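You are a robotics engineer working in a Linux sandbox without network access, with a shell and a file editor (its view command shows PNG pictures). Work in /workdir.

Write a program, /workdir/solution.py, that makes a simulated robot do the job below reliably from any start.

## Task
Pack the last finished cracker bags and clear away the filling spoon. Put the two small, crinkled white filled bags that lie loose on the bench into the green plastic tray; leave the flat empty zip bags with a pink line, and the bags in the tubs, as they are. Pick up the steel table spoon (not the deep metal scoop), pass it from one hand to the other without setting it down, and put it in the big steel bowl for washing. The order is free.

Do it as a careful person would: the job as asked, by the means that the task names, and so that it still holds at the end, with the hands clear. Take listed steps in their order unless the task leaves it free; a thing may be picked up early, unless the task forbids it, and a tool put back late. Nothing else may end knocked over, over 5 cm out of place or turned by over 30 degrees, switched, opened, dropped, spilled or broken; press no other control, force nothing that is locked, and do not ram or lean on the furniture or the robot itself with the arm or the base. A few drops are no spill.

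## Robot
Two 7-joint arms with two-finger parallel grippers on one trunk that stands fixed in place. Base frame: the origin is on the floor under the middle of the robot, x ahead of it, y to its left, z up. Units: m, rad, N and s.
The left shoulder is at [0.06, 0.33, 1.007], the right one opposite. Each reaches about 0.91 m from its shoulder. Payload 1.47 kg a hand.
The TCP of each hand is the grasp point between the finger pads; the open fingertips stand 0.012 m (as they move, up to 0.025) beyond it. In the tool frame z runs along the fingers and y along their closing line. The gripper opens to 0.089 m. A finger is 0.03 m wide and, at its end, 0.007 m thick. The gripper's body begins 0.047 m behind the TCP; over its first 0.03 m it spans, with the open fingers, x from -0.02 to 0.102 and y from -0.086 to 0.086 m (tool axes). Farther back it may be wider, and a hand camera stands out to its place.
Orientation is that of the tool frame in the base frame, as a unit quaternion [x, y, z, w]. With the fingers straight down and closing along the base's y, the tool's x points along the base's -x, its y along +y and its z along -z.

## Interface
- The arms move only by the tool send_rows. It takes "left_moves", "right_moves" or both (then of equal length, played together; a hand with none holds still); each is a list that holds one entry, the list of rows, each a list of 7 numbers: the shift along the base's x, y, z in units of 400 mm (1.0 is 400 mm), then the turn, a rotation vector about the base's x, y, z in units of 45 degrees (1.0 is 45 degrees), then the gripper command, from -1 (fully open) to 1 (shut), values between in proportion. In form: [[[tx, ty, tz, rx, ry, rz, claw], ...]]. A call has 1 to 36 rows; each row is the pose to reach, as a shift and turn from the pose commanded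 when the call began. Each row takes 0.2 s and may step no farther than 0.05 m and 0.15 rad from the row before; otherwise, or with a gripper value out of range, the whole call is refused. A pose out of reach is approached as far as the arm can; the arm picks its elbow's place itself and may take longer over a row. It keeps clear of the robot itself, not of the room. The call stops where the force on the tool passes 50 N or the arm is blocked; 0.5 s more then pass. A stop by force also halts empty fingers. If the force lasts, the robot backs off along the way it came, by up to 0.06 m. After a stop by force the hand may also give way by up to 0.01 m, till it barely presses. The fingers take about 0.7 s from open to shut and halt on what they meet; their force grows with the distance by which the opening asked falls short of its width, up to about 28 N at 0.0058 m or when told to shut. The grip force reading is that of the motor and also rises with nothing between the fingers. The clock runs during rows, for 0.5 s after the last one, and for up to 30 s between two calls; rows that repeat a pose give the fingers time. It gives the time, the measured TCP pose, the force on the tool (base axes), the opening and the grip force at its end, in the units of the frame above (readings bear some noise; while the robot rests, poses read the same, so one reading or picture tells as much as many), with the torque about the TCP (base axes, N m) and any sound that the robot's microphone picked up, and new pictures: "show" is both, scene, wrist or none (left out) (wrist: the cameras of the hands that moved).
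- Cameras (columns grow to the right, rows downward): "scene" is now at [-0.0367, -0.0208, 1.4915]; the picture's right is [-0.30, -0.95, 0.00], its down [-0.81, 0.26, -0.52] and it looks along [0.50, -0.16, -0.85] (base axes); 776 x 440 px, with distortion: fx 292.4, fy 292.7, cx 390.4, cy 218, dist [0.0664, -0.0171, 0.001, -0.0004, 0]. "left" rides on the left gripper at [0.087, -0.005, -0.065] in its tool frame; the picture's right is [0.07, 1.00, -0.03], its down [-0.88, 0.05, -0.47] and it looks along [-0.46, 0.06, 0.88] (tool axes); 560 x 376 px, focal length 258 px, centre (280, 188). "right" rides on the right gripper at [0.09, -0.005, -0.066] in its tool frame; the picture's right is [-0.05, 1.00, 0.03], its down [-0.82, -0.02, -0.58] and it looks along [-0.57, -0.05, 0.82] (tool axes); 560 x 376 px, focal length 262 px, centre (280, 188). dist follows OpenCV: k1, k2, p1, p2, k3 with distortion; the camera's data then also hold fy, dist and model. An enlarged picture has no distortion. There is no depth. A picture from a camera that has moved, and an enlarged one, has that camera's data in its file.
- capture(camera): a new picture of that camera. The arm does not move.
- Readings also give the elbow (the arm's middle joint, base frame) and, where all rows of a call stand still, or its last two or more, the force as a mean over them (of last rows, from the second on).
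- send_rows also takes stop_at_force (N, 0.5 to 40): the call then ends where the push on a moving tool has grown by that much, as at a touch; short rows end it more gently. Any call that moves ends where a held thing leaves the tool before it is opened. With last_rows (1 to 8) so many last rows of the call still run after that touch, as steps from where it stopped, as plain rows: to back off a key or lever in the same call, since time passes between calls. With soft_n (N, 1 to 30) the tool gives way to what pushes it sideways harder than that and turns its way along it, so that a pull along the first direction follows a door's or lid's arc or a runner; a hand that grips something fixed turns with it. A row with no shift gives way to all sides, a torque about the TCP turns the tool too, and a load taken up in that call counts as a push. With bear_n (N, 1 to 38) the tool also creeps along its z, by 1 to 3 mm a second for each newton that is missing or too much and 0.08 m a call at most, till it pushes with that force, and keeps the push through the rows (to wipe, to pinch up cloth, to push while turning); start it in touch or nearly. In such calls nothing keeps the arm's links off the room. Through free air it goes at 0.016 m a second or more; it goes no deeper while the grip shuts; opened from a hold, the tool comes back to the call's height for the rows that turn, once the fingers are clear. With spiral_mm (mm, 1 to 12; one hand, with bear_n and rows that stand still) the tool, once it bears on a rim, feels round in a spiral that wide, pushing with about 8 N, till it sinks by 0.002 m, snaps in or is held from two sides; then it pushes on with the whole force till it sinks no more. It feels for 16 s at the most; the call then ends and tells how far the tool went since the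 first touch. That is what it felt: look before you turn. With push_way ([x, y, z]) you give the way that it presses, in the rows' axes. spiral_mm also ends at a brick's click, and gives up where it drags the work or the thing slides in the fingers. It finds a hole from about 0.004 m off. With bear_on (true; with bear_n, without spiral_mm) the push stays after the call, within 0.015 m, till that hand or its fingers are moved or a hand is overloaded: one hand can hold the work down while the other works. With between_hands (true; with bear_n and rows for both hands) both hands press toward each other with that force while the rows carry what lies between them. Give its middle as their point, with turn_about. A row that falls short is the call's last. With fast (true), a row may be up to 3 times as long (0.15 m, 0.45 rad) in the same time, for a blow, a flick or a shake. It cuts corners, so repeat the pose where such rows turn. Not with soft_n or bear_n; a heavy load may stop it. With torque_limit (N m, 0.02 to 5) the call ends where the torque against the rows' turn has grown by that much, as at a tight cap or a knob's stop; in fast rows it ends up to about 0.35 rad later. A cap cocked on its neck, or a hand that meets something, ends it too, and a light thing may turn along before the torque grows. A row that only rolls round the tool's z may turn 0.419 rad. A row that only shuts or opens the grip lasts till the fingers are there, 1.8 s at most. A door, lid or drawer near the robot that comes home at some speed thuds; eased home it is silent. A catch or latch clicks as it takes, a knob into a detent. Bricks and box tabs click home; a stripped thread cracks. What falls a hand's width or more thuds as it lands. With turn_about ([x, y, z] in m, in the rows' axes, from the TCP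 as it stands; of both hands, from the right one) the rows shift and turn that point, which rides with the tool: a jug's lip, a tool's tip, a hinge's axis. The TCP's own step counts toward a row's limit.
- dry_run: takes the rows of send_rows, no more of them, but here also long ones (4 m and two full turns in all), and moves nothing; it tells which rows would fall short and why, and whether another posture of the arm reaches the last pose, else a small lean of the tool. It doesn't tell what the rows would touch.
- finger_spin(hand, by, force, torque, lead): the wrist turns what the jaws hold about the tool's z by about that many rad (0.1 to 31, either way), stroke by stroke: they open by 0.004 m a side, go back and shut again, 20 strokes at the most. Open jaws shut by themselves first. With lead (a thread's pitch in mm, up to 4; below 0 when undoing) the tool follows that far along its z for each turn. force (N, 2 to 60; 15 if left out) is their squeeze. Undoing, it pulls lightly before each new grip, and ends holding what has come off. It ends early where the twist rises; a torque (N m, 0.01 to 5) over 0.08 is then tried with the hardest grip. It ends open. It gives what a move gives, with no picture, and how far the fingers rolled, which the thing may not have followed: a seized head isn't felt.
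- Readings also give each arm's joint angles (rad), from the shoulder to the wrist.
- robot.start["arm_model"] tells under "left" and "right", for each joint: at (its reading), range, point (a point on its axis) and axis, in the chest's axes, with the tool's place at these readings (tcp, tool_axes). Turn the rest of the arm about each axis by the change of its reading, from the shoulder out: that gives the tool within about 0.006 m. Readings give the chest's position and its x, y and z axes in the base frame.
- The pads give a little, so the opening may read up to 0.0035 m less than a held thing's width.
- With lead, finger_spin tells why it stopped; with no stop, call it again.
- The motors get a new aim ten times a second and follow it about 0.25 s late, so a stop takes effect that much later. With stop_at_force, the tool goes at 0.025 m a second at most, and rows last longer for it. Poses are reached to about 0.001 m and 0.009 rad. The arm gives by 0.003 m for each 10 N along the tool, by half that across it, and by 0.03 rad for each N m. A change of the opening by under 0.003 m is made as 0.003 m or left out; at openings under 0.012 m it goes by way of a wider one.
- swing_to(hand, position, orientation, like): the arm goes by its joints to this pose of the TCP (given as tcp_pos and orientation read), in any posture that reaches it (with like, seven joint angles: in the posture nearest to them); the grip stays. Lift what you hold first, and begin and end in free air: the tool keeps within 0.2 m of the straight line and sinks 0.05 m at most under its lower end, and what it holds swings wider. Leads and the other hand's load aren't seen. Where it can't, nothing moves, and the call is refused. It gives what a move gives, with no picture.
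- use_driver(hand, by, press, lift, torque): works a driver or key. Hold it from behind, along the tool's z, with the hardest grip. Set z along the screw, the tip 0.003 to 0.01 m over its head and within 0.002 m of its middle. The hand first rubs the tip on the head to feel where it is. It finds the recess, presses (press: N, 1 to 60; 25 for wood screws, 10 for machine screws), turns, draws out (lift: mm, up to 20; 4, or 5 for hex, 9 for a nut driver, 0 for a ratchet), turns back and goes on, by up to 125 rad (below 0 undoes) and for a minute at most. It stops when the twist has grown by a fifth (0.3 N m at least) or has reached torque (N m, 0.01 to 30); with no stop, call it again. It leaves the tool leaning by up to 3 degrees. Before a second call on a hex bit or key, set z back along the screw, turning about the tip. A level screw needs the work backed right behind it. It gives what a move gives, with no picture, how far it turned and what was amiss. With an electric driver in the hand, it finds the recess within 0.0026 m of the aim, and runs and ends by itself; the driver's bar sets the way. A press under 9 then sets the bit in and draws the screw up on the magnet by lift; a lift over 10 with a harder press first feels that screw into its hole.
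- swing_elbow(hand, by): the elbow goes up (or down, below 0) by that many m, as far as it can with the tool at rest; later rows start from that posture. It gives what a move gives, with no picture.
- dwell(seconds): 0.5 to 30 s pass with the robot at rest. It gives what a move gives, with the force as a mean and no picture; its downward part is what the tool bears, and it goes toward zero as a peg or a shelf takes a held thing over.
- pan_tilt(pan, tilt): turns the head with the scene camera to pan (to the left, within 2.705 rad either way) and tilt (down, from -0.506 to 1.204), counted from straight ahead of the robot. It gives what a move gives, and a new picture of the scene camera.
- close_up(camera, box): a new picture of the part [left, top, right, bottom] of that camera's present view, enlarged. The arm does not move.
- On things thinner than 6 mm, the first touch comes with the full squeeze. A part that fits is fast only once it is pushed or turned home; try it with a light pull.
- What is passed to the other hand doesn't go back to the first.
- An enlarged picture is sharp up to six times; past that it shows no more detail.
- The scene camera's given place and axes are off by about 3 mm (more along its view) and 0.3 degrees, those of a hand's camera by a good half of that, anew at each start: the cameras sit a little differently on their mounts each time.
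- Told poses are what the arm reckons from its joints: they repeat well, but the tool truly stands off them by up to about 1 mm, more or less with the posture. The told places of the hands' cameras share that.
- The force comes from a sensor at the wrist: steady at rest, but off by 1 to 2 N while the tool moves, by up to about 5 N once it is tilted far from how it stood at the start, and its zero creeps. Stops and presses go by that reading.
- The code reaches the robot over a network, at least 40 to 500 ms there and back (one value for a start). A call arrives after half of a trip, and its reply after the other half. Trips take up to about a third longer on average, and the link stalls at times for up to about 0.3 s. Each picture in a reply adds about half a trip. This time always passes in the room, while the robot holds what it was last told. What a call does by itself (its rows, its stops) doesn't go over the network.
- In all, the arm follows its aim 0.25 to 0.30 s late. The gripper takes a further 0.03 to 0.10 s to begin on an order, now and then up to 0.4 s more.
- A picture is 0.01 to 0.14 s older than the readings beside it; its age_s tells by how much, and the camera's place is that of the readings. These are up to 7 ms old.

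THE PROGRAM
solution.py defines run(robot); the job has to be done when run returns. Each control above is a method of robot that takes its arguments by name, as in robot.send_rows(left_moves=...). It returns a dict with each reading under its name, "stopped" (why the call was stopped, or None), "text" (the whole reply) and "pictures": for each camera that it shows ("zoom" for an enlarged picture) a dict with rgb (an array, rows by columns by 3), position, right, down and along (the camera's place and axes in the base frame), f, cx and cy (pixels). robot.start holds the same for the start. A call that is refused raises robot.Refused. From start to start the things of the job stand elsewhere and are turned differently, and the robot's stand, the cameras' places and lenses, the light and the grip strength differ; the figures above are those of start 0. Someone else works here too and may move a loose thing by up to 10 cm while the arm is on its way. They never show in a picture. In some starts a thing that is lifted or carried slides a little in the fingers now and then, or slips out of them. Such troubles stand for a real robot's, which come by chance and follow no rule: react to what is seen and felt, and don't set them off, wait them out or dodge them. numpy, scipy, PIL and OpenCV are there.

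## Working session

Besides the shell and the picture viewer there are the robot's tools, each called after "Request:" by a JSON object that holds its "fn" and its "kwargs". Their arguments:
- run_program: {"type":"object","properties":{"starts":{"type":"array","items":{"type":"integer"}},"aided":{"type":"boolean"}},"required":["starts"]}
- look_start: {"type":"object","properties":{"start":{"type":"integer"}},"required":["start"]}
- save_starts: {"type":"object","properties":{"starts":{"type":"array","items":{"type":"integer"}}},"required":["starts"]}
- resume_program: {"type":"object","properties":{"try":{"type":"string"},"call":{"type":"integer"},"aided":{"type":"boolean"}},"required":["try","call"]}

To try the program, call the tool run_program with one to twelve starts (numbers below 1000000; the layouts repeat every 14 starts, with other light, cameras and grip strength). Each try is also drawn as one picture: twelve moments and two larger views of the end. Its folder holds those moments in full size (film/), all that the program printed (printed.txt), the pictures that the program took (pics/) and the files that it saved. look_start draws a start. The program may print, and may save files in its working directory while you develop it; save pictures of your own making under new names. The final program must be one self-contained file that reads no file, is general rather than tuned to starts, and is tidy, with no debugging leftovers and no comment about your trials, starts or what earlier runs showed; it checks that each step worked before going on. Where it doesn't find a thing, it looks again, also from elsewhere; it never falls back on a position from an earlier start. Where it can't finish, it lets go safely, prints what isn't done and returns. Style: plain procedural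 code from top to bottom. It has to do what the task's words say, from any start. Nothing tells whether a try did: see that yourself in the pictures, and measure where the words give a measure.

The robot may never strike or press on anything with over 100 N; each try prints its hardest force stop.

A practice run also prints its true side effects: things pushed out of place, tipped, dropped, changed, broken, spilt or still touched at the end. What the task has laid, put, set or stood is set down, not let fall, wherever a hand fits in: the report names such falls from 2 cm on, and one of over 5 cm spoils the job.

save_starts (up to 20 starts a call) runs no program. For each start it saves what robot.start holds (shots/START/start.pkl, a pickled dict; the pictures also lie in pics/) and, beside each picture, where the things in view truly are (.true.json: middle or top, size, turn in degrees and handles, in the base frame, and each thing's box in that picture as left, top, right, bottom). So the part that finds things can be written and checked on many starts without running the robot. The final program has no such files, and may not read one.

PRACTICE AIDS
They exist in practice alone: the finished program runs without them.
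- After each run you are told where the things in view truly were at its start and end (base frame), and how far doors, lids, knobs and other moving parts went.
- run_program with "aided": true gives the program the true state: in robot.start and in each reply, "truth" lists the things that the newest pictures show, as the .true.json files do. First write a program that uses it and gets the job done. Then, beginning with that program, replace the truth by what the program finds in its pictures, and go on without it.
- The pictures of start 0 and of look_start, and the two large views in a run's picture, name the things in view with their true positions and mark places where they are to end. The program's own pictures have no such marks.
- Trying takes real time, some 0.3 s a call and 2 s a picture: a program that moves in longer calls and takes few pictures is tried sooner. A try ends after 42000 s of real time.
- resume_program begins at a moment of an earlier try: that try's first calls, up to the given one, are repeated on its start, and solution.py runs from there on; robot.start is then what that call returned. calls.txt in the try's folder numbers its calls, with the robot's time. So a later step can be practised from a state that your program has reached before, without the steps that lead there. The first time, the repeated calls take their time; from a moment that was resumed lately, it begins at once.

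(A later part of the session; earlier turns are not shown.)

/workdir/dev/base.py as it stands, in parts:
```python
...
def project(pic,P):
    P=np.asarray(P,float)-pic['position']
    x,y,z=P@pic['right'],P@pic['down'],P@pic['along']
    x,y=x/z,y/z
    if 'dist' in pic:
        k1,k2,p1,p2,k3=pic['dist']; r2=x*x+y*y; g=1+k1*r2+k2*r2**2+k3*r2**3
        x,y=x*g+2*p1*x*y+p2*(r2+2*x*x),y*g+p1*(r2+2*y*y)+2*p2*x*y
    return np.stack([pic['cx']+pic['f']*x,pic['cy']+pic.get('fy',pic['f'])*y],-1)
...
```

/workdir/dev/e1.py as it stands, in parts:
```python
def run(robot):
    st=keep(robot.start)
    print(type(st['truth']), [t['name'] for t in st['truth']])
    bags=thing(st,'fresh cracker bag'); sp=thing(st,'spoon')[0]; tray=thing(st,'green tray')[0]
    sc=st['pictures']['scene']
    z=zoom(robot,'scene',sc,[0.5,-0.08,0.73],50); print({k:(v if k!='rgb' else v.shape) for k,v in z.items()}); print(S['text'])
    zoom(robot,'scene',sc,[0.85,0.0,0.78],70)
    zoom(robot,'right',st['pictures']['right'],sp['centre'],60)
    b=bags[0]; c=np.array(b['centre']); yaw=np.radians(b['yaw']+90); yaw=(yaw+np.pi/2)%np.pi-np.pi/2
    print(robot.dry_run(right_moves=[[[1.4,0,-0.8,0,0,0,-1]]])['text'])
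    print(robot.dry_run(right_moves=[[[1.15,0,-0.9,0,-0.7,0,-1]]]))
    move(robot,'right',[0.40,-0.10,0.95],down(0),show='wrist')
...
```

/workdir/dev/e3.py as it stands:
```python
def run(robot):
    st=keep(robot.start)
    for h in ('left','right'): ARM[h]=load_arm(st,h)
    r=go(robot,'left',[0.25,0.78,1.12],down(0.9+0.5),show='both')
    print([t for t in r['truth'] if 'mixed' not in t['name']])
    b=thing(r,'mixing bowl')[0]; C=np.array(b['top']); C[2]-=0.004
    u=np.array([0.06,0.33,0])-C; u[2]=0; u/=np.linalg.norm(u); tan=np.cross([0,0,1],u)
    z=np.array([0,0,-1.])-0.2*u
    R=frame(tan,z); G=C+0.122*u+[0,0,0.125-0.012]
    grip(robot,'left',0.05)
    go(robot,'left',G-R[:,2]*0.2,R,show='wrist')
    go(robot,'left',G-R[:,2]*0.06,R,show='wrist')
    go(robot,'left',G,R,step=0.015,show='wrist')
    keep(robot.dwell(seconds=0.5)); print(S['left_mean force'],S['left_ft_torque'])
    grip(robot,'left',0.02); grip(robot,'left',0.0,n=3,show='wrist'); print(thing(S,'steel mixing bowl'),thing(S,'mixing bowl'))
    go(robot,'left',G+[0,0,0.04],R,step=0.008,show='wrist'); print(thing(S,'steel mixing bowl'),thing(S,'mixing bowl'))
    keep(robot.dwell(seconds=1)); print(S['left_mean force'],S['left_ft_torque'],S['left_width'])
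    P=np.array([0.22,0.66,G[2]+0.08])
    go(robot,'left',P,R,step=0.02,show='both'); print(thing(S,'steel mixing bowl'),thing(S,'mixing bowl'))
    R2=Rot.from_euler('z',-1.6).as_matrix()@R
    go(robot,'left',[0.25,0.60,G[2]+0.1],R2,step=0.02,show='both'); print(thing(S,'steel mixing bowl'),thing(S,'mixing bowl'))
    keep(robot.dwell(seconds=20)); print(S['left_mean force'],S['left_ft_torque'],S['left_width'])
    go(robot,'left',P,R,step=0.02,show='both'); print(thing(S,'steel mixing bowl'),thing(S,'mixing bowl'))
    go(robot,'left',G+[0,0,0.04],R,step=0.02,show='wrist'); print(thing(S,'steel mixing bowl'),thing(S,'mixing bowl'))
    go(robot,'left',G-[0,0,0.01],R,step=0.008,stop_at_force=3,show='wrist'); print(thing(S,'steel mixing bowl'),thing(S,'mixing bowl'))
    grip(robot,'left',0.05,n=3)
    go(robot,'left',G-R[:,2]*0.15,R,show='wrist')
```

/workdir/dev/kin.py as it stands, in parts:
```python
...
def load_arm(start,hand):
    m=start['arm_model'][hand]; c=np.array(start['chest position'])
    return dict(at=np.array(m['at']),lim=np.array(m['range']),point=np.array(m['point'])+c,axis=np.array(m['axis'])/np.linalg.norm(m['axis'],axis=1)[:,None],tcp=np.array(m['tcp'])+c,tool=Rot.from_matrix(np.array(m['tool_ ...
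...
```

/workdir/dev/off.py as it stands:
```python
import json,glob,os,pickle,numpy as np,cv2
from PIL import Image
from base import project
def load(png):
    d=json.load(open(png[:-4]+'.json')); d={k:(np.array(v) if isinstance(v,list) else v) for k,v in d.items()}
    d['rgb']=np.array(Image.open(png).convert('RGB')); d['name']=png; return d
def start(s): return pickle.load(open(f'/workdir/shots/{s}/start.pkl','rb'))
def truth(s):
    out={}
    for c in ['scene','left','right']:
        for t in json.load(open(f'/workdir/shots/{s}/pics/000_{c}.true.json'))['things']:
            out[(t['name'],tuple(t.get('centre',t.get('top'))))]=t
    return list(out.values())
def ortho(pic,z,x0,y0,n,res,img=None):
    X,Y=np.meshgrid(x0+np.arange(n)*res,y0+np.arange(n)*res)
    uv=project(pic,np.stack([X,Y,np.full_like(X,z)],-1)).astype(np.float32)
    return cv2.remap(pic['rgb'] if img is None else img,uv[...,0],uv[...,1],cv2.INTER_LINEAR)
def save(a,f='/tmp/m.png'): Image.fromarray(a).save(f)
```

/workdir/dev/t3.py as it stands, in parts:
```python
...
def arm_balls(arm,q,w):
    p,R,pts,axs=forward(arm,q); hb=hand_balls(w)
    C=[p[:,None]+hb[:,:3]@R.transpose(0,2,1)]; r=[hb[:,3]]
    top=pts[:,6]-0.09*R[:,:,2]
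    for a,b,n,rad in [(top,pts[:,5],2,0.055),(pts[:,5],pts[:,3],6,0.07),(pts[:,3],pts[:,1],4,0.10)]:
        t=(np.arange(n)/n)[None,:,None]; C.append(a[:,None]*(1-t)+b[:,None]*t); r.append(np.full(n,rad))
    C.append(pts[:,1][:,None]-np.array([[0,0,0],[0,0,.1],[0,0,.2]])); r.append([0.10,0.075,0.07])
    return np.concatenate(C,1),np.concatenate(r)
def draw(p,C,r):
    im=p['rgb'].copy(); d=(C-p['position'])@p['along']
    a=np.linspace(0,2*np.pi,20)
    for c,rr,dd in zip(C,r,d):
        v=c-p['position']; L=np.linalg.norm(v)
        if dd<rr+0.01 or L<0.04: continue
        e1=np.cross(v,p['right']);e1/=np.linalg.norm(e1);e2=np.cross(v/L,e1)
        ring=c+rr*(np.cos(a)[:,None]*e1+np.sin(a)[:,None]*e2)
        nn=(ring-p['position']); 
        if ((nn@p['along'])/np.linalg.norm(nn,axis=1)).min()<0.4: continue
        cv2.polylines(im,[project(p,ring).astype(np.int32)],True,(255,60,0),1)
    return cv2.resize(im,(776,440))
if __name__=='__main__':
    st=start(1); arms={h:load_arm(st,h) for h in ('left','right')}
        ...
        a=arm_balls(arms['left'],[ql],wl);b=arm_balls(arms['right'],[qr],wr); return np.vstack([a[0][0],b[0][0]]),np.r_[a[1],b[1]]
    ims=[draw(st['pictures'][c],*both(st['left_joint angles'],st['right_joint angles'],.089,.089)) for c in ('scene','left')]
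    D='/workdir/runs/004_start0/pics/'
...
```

View /tmp/m.png

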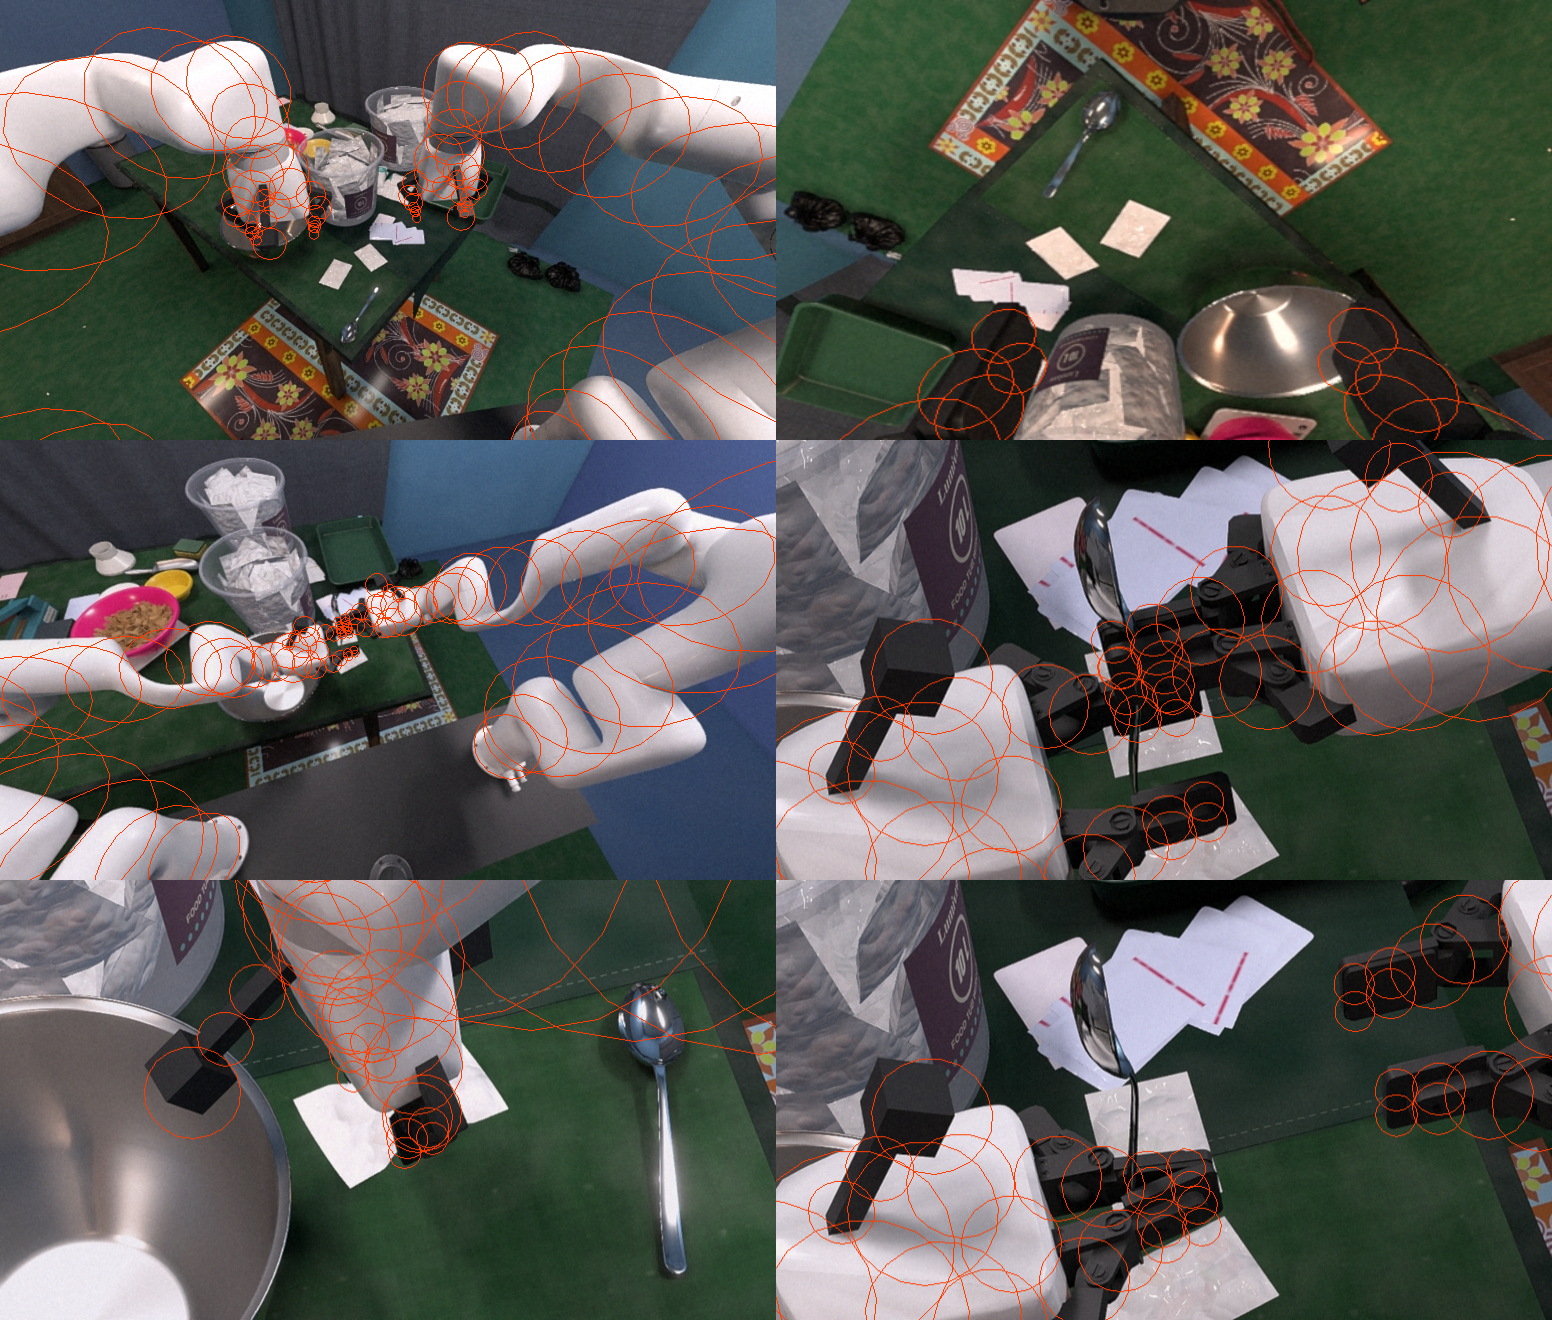

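```bash
cd /workdir/dev; cat > t4.py <<'E'
from off import *
from kin import *
from t3 import arm_balls
import time,sys
def rays(pic):
    H,W=pic['rgb'].shape[:2]
    uv=np.stack(np.meshgrid(np.arange(W),np.arange(H)),-1).astype(np.float32).reshape(-1,1,2)
    K=np.array([[pic['f'],0,pic['cx']],[0,pic.get('fy',pic['f']),pic['cy']],[0,0,1]])
    xy=cv2.undistortPoints(uv,K,np.array(pic.get('dist',np.zeros(5)),float)).reshape(H,W,2)
    d=xy[...,:1]*pic['right']+xy[...,1:]*pic['down']+pic['along']
    return (d/np.linalg.norm(d,axis=2,keepdims=True)).astype(np.float32)
def prepare(pic,C,r):
    d=rays(pic); v=C-pic['position']; L=np.linalg.norm(v,axis=1); seen=np.ones(d.shape[:2],bool)
    for vv,l,rr in zip(v,L,r):
        if l>rr+0.035: seen&=d@(vv/l).astype(np.float32)<np.sqrt(1-((rr*1.1+0.002)/l)**2)
    pic['seen']=seen.astype(np.float32)
    f=cv2.GaussianBlur(pic['rgb'].astype(np.float32),(0,0),0.7)
    pic['tone']=np.log(f+12)
    t=pic['tone']; g=t[...,1]-0.5*(t[...,0]+t[...,2])
    pic['green']=np.clip((g-0.12)/0.12,0,1)
    sat=t.max(2)-t.min(2)
    pic['grey']=np.clip((0.45-sat)/0.15,0,1)*np.clip((f.mean(2)-45)/25,0,1)*(1-pic['green'])
    return pic
def grid(c,half,res):
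    a=np.arange(-round(half/res),round(half/res)+1)*res; return np.stack(np.meshgrid(c[0]+a,c[1]+a),-1)
def warp(pic,XY,z,keys):
    P=np.concatenate([XY,np.full(XY.shape[:2]+(1,),z)],-1); v=P-pic['position']
    front=(v@pic['along'])>0.45*np.linalg.norm(v,axis=2)
    uv=np.where(front[...,None],project(pic,P),-9).astype(np.float32)
    return [cv2.remap(pic[k],uv,None,cv2.INTER_LINEAR) for k in keys]
def edge_map(views,XY,z,unit=0.08):
    E=0;Wt=0
    for p in views:
        t,s=warp(p,XY,z,['tone','seen']); s=cv2.erode((s>0.99).astype(np.float32),np.ones((5,5)))
        t=cv2.GaussianBlur(t,(0,0),0.8)
        g=(cv2.Sobel(t,-1,1,0)+1j*cv2.Sobel(t,-1,0,1))/8; e=(g*g).mean(2); m=np.abs(e)
        E=E+s*e/(m+unit**2); Wt=Wt+s
    return E,Wt
def stamp(pts,vals,res):
    n=int(np.abs(pts).max()/res)+2; K=np.zeros((2*n+1,2*n+1),np.float32); u=pts/res+n; i=np.floor(u).astype(int); f=u-i
    for dx in (0,1):
        for dy in (0,1): np.add.at(K,(i[:,1]+dy,i[:,0]+dx),vals*np.abs(1-dx-f[:,0])*np.abs(1-dy-f[:,1]))
    return K/len(pts)
def corr(A,K): return cv2.filter2D(A.astype(np.float32),-1,K,borderType=cv2.BORDER_CONSTANT)
def outline_score(E,Wt,pts,res):
    d=np.roll(pts,-1,0)-np.roll(pts,1,0); n=-(d[:,0]+1j*d[:,1])**2; n/=np.abs(n)
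    return (corr(E.real,stamp(pts,n.real,res))+corr(E.imag,stamp(pts,n.imag,res)))/(corr(Wt,stamp(pts,np.ones(len(pts)),res))+0.7)
def rrect(a,b,r,yaw=0,n=240):
    t=np.linspace(0,2*np.pi,400,endpoint=False)+1e-3; P=np.stack([np.sign(np.cos(t))*(a/2-r)+r*np.cos(t),np.sign(np.sin(t))*(b/2-r)+r*np.sin(t)],1); P=np.vstack([P,P[:1]])
    s=np.r_[0,np.cumsum(np.linalg.norm(np.diff(P,axis=0),axis=1))]; ss=np.linspace(0,s[-1],n,endpoint=False)
    u,v=np.interp(ss,s,P[:,0]),np.interp(ss,s,P[:,1]); c,s=np.cos(yaw),np.sin(yaw); return np.stack([c*u-s*v,s*u+c*v],1)
def share(views,XY,z,key,rad,res):
    A=0;Wt=0
    for p in views:
        a,s=warp(p,XY,z,[key,'seen']); A=A+a*s; Wt=Wt+s
    k=int(2*rad/res)|1; K=cv2.getStructuringElement(cv2.MORPH_ELLIPSE,(k,k)).astype(np.float32); K/=K.sum()
    return corr(A,K)/(corr(Wt,K)+0.05)
def peaks(Sc,XY,n,sep):
    Sc=Sc.copy(); out=[]
    for _ in range(n):
        i=np.unravel_index(Sc.argmax(),Sc.shape); out.append((XY[i],float(Sc[i]),i)); Sc[np.linalg.norm(XY-XY[i],axis=2)<sep]=-1
    return out
def views_of(s):
    st=start(s); B=[arm_balls(load_arm(st,h),[st[h+'_joint angles']],0.089) for h in ('left','right')]
    return [prepare(p,np.vstack([b[0][0] for b in B]),np.r_[B[0][1],B[1][1]]) for p in st['pictures'].values()]
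if __name__=='__main__':
  for s in list(range(14))+[24,25,38,39]:
    t0=time.time(); V=views_of(s); T=truth(s); res=0.006; XY=grid([0.6,0.2],0.95,res)
    tray=[t for t in T if t['name']=='green tray'][0]; zb=tray['top'][2]-0.004; bowl=[t['top'][:2] for t in T if t['name']=='mixing bowl']
    out=f'{s:3d} '
    z=0.72
    E,Wt=edge_map(V,XY,z+0.122,0.15); Sc=outline_score(E,Wt,rrect(.26,.26,.13),res)*np.clip(share(V,XY,z+0.122,'grey',0.11,res)/0.6,0,1)
    out+='bowl '+str(bowl)+' '.join(f'{np.round(p,3)} {v:.2f}' for p,v,i in peaks(Sc,XY,2,0.1))
    E,Wt=edge_map(V,XY,z+0.245,0.06); Sc=outline_score(E,Wt,rrect(.265,.265,.1325),res)*np.clip(share(V,XY,z+0.245,'grey',0.11,res)/0.6,0,1)*np.clip(share(V,XY,z+0.05,'grey',0.09,res)/0.6,0,1)
    out+=' | tubs '+' '.join(f'{np.round(p,2)} {v:.2f}' for p,v,i in peaks(Sc,XY,3,0.2))
    E,Wt=edge_map(V,XY,z+0.045,0.06); yaws=np.radians(np.arange(0,180,4)); A=np.array([outline_score(E,Wt,rrect(.345,.244,.025,y),res) for y in yaws]); Sc=A.max(0)*np.clip(share(V,XY,z+0.03,'green',0.1,res)/0.6,0,1)
    out+=f" | tray {tray['top'][:2]} {tray['yaw']%180:.0f}: "+' '.join(f'{np.round(p,3)} {np.degrees(yaws[A[:,i[0],i[1]].argmax()]):.0f} {v:.2f}' for p,v,i in peaks(Sc,XY,2,0.15))
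    print(out,f'{time.time()-t0:.1f}s')
E
python3 t4.py
```

```text
  0 bowl [[0.393, 0.162]][0.396 0.164] 0.39 [0.702 0.134] 0.12 | tubs [0.67 0.14] 0.31 [1.08 0.15] 0.26 [0.35 0.12] 0.18 | tray [0.894, -0.175] 179: [ 0.888 -0.172] 0 0.41 [ 0.438 -0.112] 0 0.28 0.9s
  1 bowl [[0.718, 0.225]][0.714 0.218] 0.38 [0.774 0.014] 0.13 | tubs [ 0.86 -0.02] 0.29 [ 1.15 -0.24] 0.26 [ 0.66 -0.03] 0.09 | tray [0.89, -0.469] 144: [ 0.882 -0.46 ] 144 0.36 [ 0.57  -0.094] 132 0.25 0.9s
  2 bowl [[0.404, 0.254]][0.402 0.254] 0.50 [ 0.108 -0.124] 0.13 | tubs [0.69 0.13] 0.31 [1.1  0.16] 0.27 [0.32 0.24] 0.20 | tray [0.932, -0.165] 0: [ 0.918 -0.16 ] 0 0.47 [ 0.414 -0.052] 92 0.28 0.9s
  3 bowl [[0.347, 0.083]][0.354 0.08 ] 0.43 [ 0.846 -0.01 ] 0.13 | tubs [ 0.62 -0.01] 0.29 [ 1.03 -0.03] 0.25 [0.32 0.01] 0.23 | tray [0.933, -0.309] 3: [ 0.942 -0.31 ] 0 0.42 [0.45 0.41] 80 0.23 0.9s
  4 bowl [[0.393, 0.199]][0.396 0.206] 0.40 [0.054 0.644] 0.15 | tubs [1.08 0.18] 0.28 [0.32 0.19] 0.24 [0.67 0.17] 0.24 | tray [0.911, -0.127] 175: [ 0.918 -0.118] 176 0.40 [ 0.33  -0.094] 8 0.26 0.9s
  5 bowl [[0.36, 0.207]][0.36  0.206] 0.50 [1.194 0.2  ] 0.13 | tubs [1.   0.19] 0.29 [0.62 0.17] 0.25 [0.31 0.14] 0.23 | tray [0.893, -0.125] 0: [ 0.882 -0.124] 0 0.44 [ 0.486 -0.07 ] 0 0.24 0.9s
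  6 bowl [[0.426, 0.15]][0.426 0.146] 0.49 [0.84  0.038] 0.14 | tubs [0.68 0.06] 0.27 [1.06 0.01] 0.26 [0.4  0.08] 0.20 | tray [0.907, -0.269] 176: [ 0.888 -0.262] 176 0.48 [ 0.51  -0.172] 176 0.29 0.9s
  7 bowl [[0.653, 0.285]][0.636 0.284] 0.28 [0.99 0.11] 0.13 | tubs [ 1.13 -0.18] 0.25 [0.82 0.06] 0.24 [0.13 0.16] 0.14 | tray [0.885, -0.372] 146: [ 0.876 -0.334] 156 0.31 [0.882 0.56 ] 48 0.26 0.9s
  8 bowl [[0.65, 0.266]][0.648 0.272] 0.39 [0.024 0.512] 0.15 | tubs [0.81 0.04] 0.33 [ 1.1  -0.15] 0.30 [0.56 0.25] 0.09 | tray [0.799, -0.337] 140: [ 0.798 -0.328] 140 0.44 [0.462 0.068] 52 0.27 0.9s
  9 bowl [[0.355, 0.149]][0.354 0.146] 0.40 [0.792 0.116] 0.15 | tubs [1.02 0.16] 0.27 [0.62 0.12] 0.25 [0.25 0.13] 0.19 | tray [0.878, -0.164] 3: [ 0.864 -0.16 ] 4 0.39 [ 0.48  -0.124] 0 0.26 0.9s
 10 bowl [][0.438 0.992] 0.22 [1.002 1.13 ] 0.14 | tubs [0.61 0.76] 0.28 [0.92 0.51] 0.22 [0.37 0.57] 0.12 | tray [0.581, 0.376] 139: [0.588 0.38 ] 140 0.48 [0.336 0.626] 136 0.29 0.9s
 11 bowl [[0.542, 0.804]][0.546 0.806] 0.23 [0.906 0.338] 0.12 | tubs [1.06 0.39] 0.26 [0.71 0.58] 0.22 [0.55 0.37] 0.10 | tray [0.705, 0.205] 141: [0.702 0.2  ] 140 0.47 [0.45  0.464] 140 0.27 0.8s
 12 bowl [[0.332, 0.218]][0.33  0.218] 0.37 [0.774 0.188] 0.12 | tubs [0.6  0.19] 0.29 [0.99 0.22] 0.28 [0.29 0.18] 0.21 | tray [0.862, -0.097] 3: [ 0.852 -0.094] 4 0.42 [ 0.474 -0.058] 0 0.28 0.9s
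 13 bowl [][0.792 0.296] 0.37 [ 1.47  -0.178] 0.14 | tubs [0.93 0.06] 0.28 [ 1.22 -0.17] 0.24 [0.73 0.01] 0.12 | tray [0.928, -0.372] 142: [ 0.906 -0.364] 140 0.28 [0.582 0.044] 132 0.24 0.8s
 24 bowl [][0.444 0.986] 0.24 [0.642 0.794] 0.15 | tubs [0.6  0.75] 0.36 [0.92 0.54] 0.25 [0.46 0.51] 0.07 | tray [0.581, 0.376] 139: [0.582 0.374] 140 0.55 [0.432 0.176] 140 0.27 0.9s
 25 bowl [[0.542, 0.804]][0.546 0.818] 0.25 [0.774 0.638] 0.11 | tubs [0.73 0.58] 0.28 [1.07 0.39] 0.25 [0.56 0.39] 0.15 | tray [0.705, 0.205] 141: [0.708 0.206] 140 0.49 [0.45  0.434] 140 0.32 0.9s
 38 bowl [][0.444 0.992] 0.21 [0.606 0.578] 0.15 | tubs [0.97 0.52] 0.21 [0.61 0.76] 0.21 [0.43 0.64] 0.16 | tray [0.581, 0.376] 139: [0.588 0.374] 140 0.50 [0.408 0.134] 52 0.24 0.9s
 39 bowl [[0.542, 0.804]][0.546 0.806] 0.21 [0.468 0.884] 0.12 | tubs [1.09 0.4 ] 0.25 [0.74 0.58] 0.23 [0.56 0.4 ] 0.12 | tray [0.705, 0.205] 141: [0.702 0.2  ] 140 0.43 [0.444 0.44 ] 144 0.32 0.9s
```

```bash
cd /workdir/dev; cat > t5.py <<'E'
from off import *
def plane(pic,o,u,v,nu,nv,res):
    U,V=np.meshgrid((np.arange(nu)-nu/2)*res,(np.arange(nv)-nv/2)*res)
    uv=project(pic,np.array(o)+U[...,None]*u+V[...,None]*v).astype(np.float32)
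    im=cv2.remap(pic['rgb'],uv,None,cv2.INTER_CUBIC); im=(255*(im/255.)**0.7).astype(np.uint8)
    k=int(round(0.01/res))
    for i in range(-12,13):
        for j in range(-4,5):
            cv2.circle(im,(nu//2+i*k,nv//2+j*k),2 if i==0 or j==0 else 1,(255,0,0),-1)
    return im
a=np.radians(-13);d=np.array([np.cos(a),np.sin(a),0]);w=np.cross([0,0,1],d)
D='/workdir/runs/004_start0/pics/'
ims=[plane(load(D+'002_right.png'),[0.428,-0.177,0.735],d,w,880,260,0.00025),plane(load('/workdir/runs/003_start0/pics/003_zoom.png'),[0.428,-0.177,0.735],d,w,880,260,0.00025),
 plane(load(D+'029_zoom.png'),[0.359,-0.030,0.989],np.array([0,0,1.]),np.array([0,1.,0]),880,260,0.00025),plane(load(D+'020_zoom.png'),[0.361,-0.032,0.989],np.array([0,0,1.]),np.array([0,1.,0]),880,260,0.00025)]
top=np.vstack([np.hstack(ims[:2]),np.hstack(ims[2:])])
o=[ortho(start(s)['pictures']['scene'],0.72,0.2,-0.45,586,0.0028)[::-1,::-1].transpose(1,0,2) for s in (6,9,20)]
save(np.vstack([top,np.hstack(o+[np.zeros((586,2,3),np.uint8)])]))
E
python3 t5.py
```

```text
(no output)
```

View /tmp/m.png

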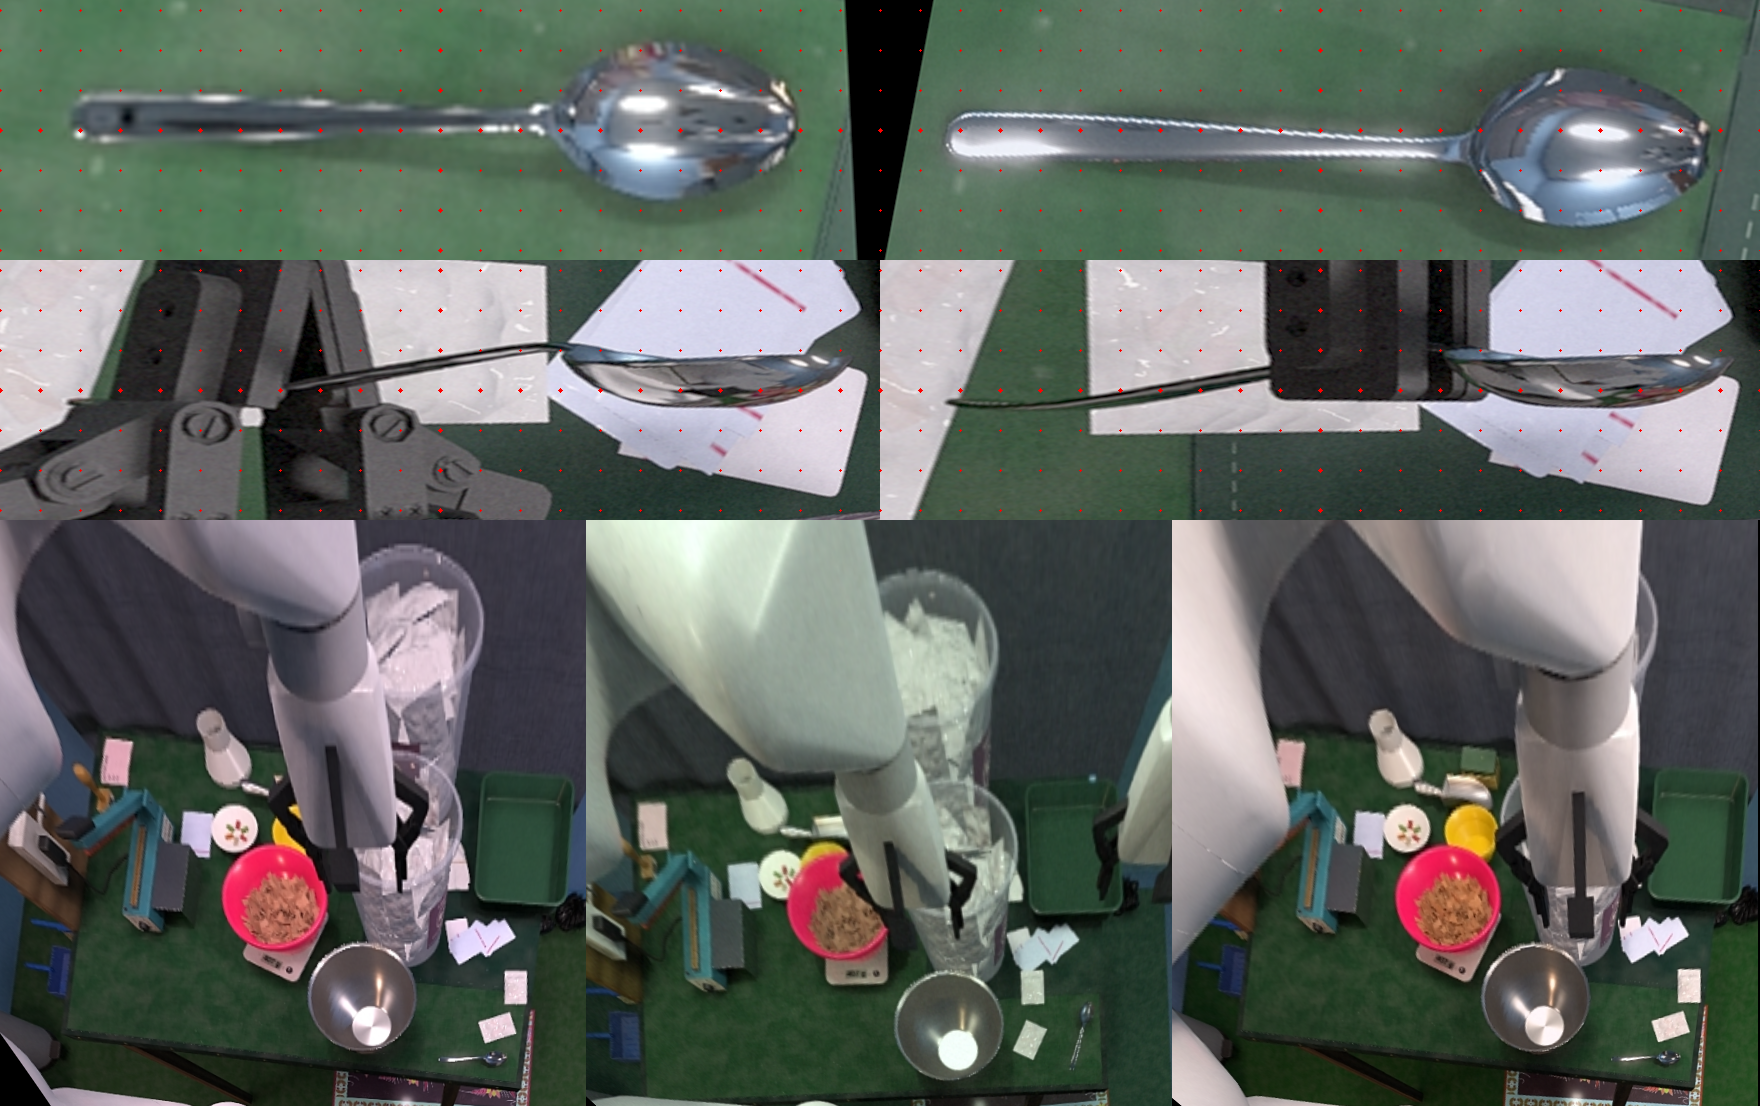

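```bash
cd /workdir/dev; cat > p1_head.py <<'E'
"""Pack the two loose cracker bags into the tray, hand the spoon over and lay it in the steel bowl.

Things are found by matching their outlines in pictures flattened onto level planes. Moves are
chosen on a model of the arms (a chain of balls) that is kept clear of the tubs, bowl and tray.
Every grasp is aimed from a fresh close look, gets its height by touch and is checked afterwards.
"""
import itertools

import cv2
import numpy as np
from scipy.spatial.transform import Rotation

HANDS = ("left", "right")
OTHER = {"left": "right", "right": "left"}
UP = np.array([0.0, 0.0, 1.0])
FULL_OPENING = 0.089
NO_LOAD = np.zeros((0, 4))

# Nominal shapes of the things (m); heights count from the bench top.
BENCH_GUESS = 0.72
BAG_LENGTH, BAG_WIDTH, BAG_SEAM = 0.092, 0.062, 0.010
TRAY_LENGTH, TRAY_WIDTH, TRAY_RIM, TRAY_FLOOR = 0.345, 0.244, 0.045, 0.004
TUB_RADIUS, TUB_FOOT, TUB_RIM = 0.133, 0.110, 0.245
BOWL_RADIUS, BOWL_RIM = 0.130, 0.122
BOWL_WALL = np.array([(0.0, 0.004), (0.044, 0.004), (0.065, 0.017), (0.090, 0.042),  # radius, height
                      (0.105, 0.070), (0.123, 0.122)])
SPOON = np.array([(-0.094, 0.003, 0.003), (-0.088, 0.006, 0.003), (-0.070, 0.006, 0.003),  # along, half
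                  (-0.040, 0.005, 0.006), (0.000, 0.004, 0.012), (0.030, 0.003, 0.016),  # width, height
                  (0.038, 0.008, 0.015), (0.045, 0.015, 0.014), (0.055, 0.019, 0.014),
                  (0.064, 0.019, 0.014), (0.075, 0.017, 0.014), (0.087, 0.011, 0.014),
                  (0.094, 0.003, 0.014)])


class Failed(Exception):
    """A step did not work; the message says which."""


# ---------------------------------------------------------------- geometry

def level(azimuth):
    """Level unit vectors that point toward the given azimuths."""
    azimuth = np.asarray(azimuth, float)
    return np.stack([np.cos(azimuth), np.sin(azimuth), np.zeros_like(azimuth)], -1)


def spin(axes, angles):
    """Rotation matrices from turns about the moving axes, such as "ZY"."""
    return Rotation.from_euler(axes, np.stack(np.broadcast_arrays(*angles), -1)).as_matrix()


def hand_down(azimuth, lean=0.0, roll=0.0):
    """Tool orientations with the fingers down and the camera toward the azimuth; a lean raises the camera."""
    return spin("ZYX", [azimuth, -np.asarray(lean), np.pi + np.asarray(roll)])


def every(*choices):
    """All combinations of the choices, one array for each."""
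    return np.array(list(itertools.product(*choices)), float).T


def apart(a, b):
    """Level distance between points."""
    return np.linalg.norm(np.asarray(a)[..., :2] - np.asarray(b)[..., :2], axis=-1)


def angle_between(a, b):
    return Rotation.from_matrix(a @ np.swapaxes(b, -1, -2)).magnitude()


def blend(start, goal, shares, axis=UP, long_way=False):
    """Orientations between two: a roll about a tool axis (either way round) and the shortest swing of it."""
    change = Rotation.from_matrix(start.T @ goal)
    quaternion = change.as_quat(canonical=True)
    roll = 2 * np.arctan2(quaternion[:3] @ axis, quaternion[3])
    swing = (change * Rotation.from_rotvec(-roll * axis)).as_rotvec()
    if long_way:
        roll -= np.copysign(2 * np.pi, roll)
    shares = shares[:, None]
    return start @ (Rotation.from_rotvec(shares * swing) * Rotation.from_rotvec(shares * roll * axis)).as_matrix()


E
cat > p2_arm.py <<'E'
# ---------------------------------------------------------------- model of the arms

def read_arm(start, hand):
    model, chest = start["arm_model"][hand], np.array(start["chest position"])
    axes = np.array(model["axis"])
    return {"at": np.array(model["at"]), "range": np.array(model["range"]),
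            "points": np.array(model["point"]) + chest, "axes": axes / np.linalg.norm(axes, axis=1)[:, None],
            "tcp": np.array(model["tcp"]) + chest, "shoulder": np.array(model["point"][1]) + chest,
            "tool": Rotation.from_matrix(np.array(model["tool_axes"]).T).as_matrix()}


def forward(arm, joints):
    """Tool positions, tool orientations, joint points and joint axes for rows of joint angles."""
    turn, shift = np.tile(np.eye(3), (len(joints), 1, 1)), np.zeros((len(joints), 3))
    points, axes = [], []
    for point, axis, angle in zip(arm["points"], arm["axes"], (joints - arm["at"]).T[..., None, None]):
        points.append(turn @ point + shift)
        axes.append(turn @ axis)
        cross = np.cross(np.eye(3), axis)
        turn = turn @ (np.eye(3) + np.sin(angle) * cross + (1 - np.cos(angle)) * (cross @ cross))
        shift = points[-1] - turn @ point
    return turn @ arm["tcp"] + shift, turn @ arm["tool"], np.stack(points, 1), np.stack(axes, 1)


def solve(arm, joints, positions, turns, rounds):
    """Joint angles near the given ones for tool poses, and how far (rad) they stay from a limit; -1 if unreached."""
    for _ in range(rounds):
        tcp, tool, points, axes = forward(arm, joints)
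        miss = np.hstack([positions - tcp, 0.25 * Rotation.from_matrix(turns @ tool.transpose(0, 2, 1)).as_rotvec()])
        jacobian = np.concatenate([np.cross(axes, tcp[:, None] - points), 0.25 * axes], 2)
        normal = jacobian.transpose(0, 2, 1) @ jacobian + 1e-4 * np.eye(6)
        step = (jacobian @ np.linalg.solve(normal, miss[..., None]))[..., 0]
        joints = joints + step / np.maximum(1, np.abs(step).max(1, keepdims=True) / 0.4)
    stretch = np.linalg.norm(points[:, 5] - points[:, 1], axis=1)
    return joints, (np.linalg.norm(miss, axis=1) < 0.004) & (stretch < 0.642)


def joint_room(arm, joints):
    """How far (rad) the tightest joint is from its limit."""
    return np.minimum(joints - arm["range"][:, 0], arm["range"][:, 1] - joints).min(-1)


def posture(arm, positions, turns):
    """Elbow-up joint angles for tool poses, and which of the poses the arm can take."""
    out = positions - 0.2 * turns[:, :, 2] - arm["shoulder"]
    joints = np.tile([0.0, 0.1, 0.0, 1.9, 0.0, 1.1, 0.0], (len(positions), 1))
    joints[:, 0] = np.arctan2(out[:, 1], out[:, 0]) * arm["axes"][0, 2]
    _, tool, _, axes = forward(arm, joints)
    change = Rotation.from_matrix(turns @ tool.transpose(0, 2, 1)).as_quat(canonical=True)
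    joints[:, 6] = 2 * np.arctan2((change[:, :3] * axes[:, 6]).sum(1), change[:, 3])
    joints, reached = solve(arm, joints, positions, turns, 16)
    joints[:, 6] = (joints[:, 6] + np.pi) % (2 * np.pi) - np.pi
    return joints, reached & (joint_room(arm, joints) > 0.1)


def fingertip(opening):
    """How far the fingertips stand beyond the TCP."""
    return float(np.interp(opening, [0.0, 0.03, 0.045, 0.06, 0.075, 0.089],
                           [0.0245, 0.025, 0.0238, 0.0212, 0.0175, 0.0125]))


def hand_balls(opening):
    """Rows of x, y, z, radius in the tool frame; the first eight are the fingers' ends."""
    tip, y = fingertip(opening), opening / 2
    half = [(-0.008, y + 0.003, tip - 0.008, 0.008), (0.008, y + 0.003, tip - 0.008, 0.008),
            (-0.006, y + 0.006, tip - 0.024, 0.010), (0.006, y + 0.006, tip - 0.024, 0.010),
            (0, y + 0.010, tip - 0.043, 0.017), (0, y + 0.022, tip - 0.060, 0.018),
            (0, 0.044, -0.074, 0.022), (0, 0.028, -0.095, 0.032), (0, 0.018, -0.125, 0.040)]
    pairs = [(x, side * y, z, radius) for x, y, z, radius in half for side in (-1, 1)]
    body = [(0, 0, -0.065, 0.022), (0, 0, -0.16, 0.043), (0, 0, -0.20, 0.045)]
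    camera = [(0.090, 0, -0.070, 0.022), (0.068, 0, -0.095, 0.012), (0.048, 0, -0.115, 0.012)]
    return np.array(pairs + body + camera)


def arm_balls(arm, joints, tool_balls):
    """Centres and radii of the balls on the tool, followed by those of the wrist, the arm and its foot."""
    tcp, tool, points, _ = forward(arm, joints)
    centres, radii = [tcp[:, None] + tool_balls[:, :3] @ tool.transpose(0, 2, 1)], [tool_balls[:, 3]]
    chain = [points[:, 6] - 0.09 * tool[:, :, 2], points[:, 5], points[:, 3], points[:, 1], points[:, 1] - 0.3 * UP]
    for a, b, count, radius in zip(chain, chain[1:], (2, 6, 4, 3), (0.055, 0.065, 0.105, 0.085)):
        centres.append(a[:, None] + (b - a)[:, None] * (np.arange(count) / count)[:, None])
        radii.append(np.full(count, radius))
    return np.concatenate(centres, 1), np.concatenate(radii)


def balls_now(job, hand):
    tool_balls = np.vstack([hand_balls(opening_of(job, hand)), job["load"][hand]])
    centres, radii = arm_balls(job["arms"][hand], joints_of(job, hand)[None], tool_balls)
    return centres[0], radii


def gap_to_vessel(centres, place, wall, hollow=False):
    """Distance from points to a round vessel that stands at a place; wall holds rows of radius and height."""
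    radius, height = apart(centres, place), centres[..., 2] - place[2]
    gap = np.full(radius.shape, np.inf)
    edge = np.vstack([wall, wall[-1] * [1 if hollow else 0, 1] + 1e-6])
    for (r0, h0), (r1, h1) in zip(edge, edge[1:]):
        dr, dh = r1 - r0, h1 - h0
        share = np.clip(((radius - r0) * dr + (height - h0) * dh) / (dr * dr + dh * dh), 0, 1)
        gap = np.minimum(gap, np.hypot(radius - r0 - share * dr, height - h0 - share * dh))
    inside = (height < wall[-1, 1]) & (radius < np.interp(height, wall[:, 1], wall[:, 0]))
    return np.where(inside & (not hollow), -gap, gap)


def in_tray_frame(tray, points):
    return (np.asarray(points) - tray["place"]) @ spin("Z", [tray["yaw"]])


def gap_to_tray(centres, tray):
    """Distance from points to the tray's walls."""
    local = in_tray_frame(tray, centres)
    outside = np.abs(local[..., :2]) - (tray["size"] / 2 - 0.008)
    level_gap = np.linalg.norm(np.maximum(outside, 0), axis=-1) - np.minimum(outside.max(-1), 0)
    return np.hypot(level_gap, np.maximum(local[..., 2] - TRAY_RIM, 0)) - 0.004


def clearance(job, hand, joints, opening=None, other=None, into_bowl=False):
    """The least gap between the arm, with its load, and the room or the other arm, for rows of joint angles."""
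    arm, load = job["arms"][hand], job["load"][hand]
    own = hand_balls(opening_of(job, hand) if opening is None else opening)
    centres, radii = arm_balls(arm, joints, np.vstack([own, load]))
    centres, radii = centres[:, :-3], radii[:-3]
    index = np.arange(len(radii))
    on_tool = index < len(own) + len(load)
    is_load = on_tool & (index >= len(own))
    gaps = [np.where((index < 8) | is_load, np.inf, centres[..., 2] - job["bench"]),
            np.where(on_tool, apart(centres, arm["shoulder"]) - 0.1, np.inf)]
    for tub in job["tubs"]:
        wall = np.array([(TUB_FOOT, 0.0), (tub["radius"], tub["rim"] - 0.02), (tub["radius"], tub["rim"] + 0.04)])
        gaps.append(gap_to_vessel(centres, tub["place"], wall) - 0.01)
    if job["bowl"] and job["bowl"]["held by"] != hand:
        gap = gap_to_vessel(centres, job["bowl"]["place"], BOWL_WALL, into_bowl) - (0 if into_bowl else 0.012)
        gaps.append(np.where(is_load & into_bowl, np.inf, gap))
    if job["tray"]:
        gaps.append(gap_to_tray(centres, job["tray"]))
    other_centres, other_radii = other or balls_now(job, OTHER[hand])
    other_centres = np.broadcast_to(other_centres, (len(centres), len(other_radii), 3))
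    squares = ((centres ** 2).sum(2)[..., None] + (other_centres ** 2).sum(2)[:, None]
               - 2 * centres @ other_centres.transpose(0, 2, 1))
    gaps.append((np.sqrt(np.abs(squares)) - other_radii).min(2))
    return (np.min(gaps, 0) - radii).min(1)


def strain(job, hand, positions, turns, **options):
    """A cost for tool poses that grows near obstacles and joint limits; infinite where they can't be taken."""
    arm = job["arms"][hand]
    joints, reached = posture(arm, positions, turns)
    gap = np.full(len(joints), -1.0)
    if reached.any():
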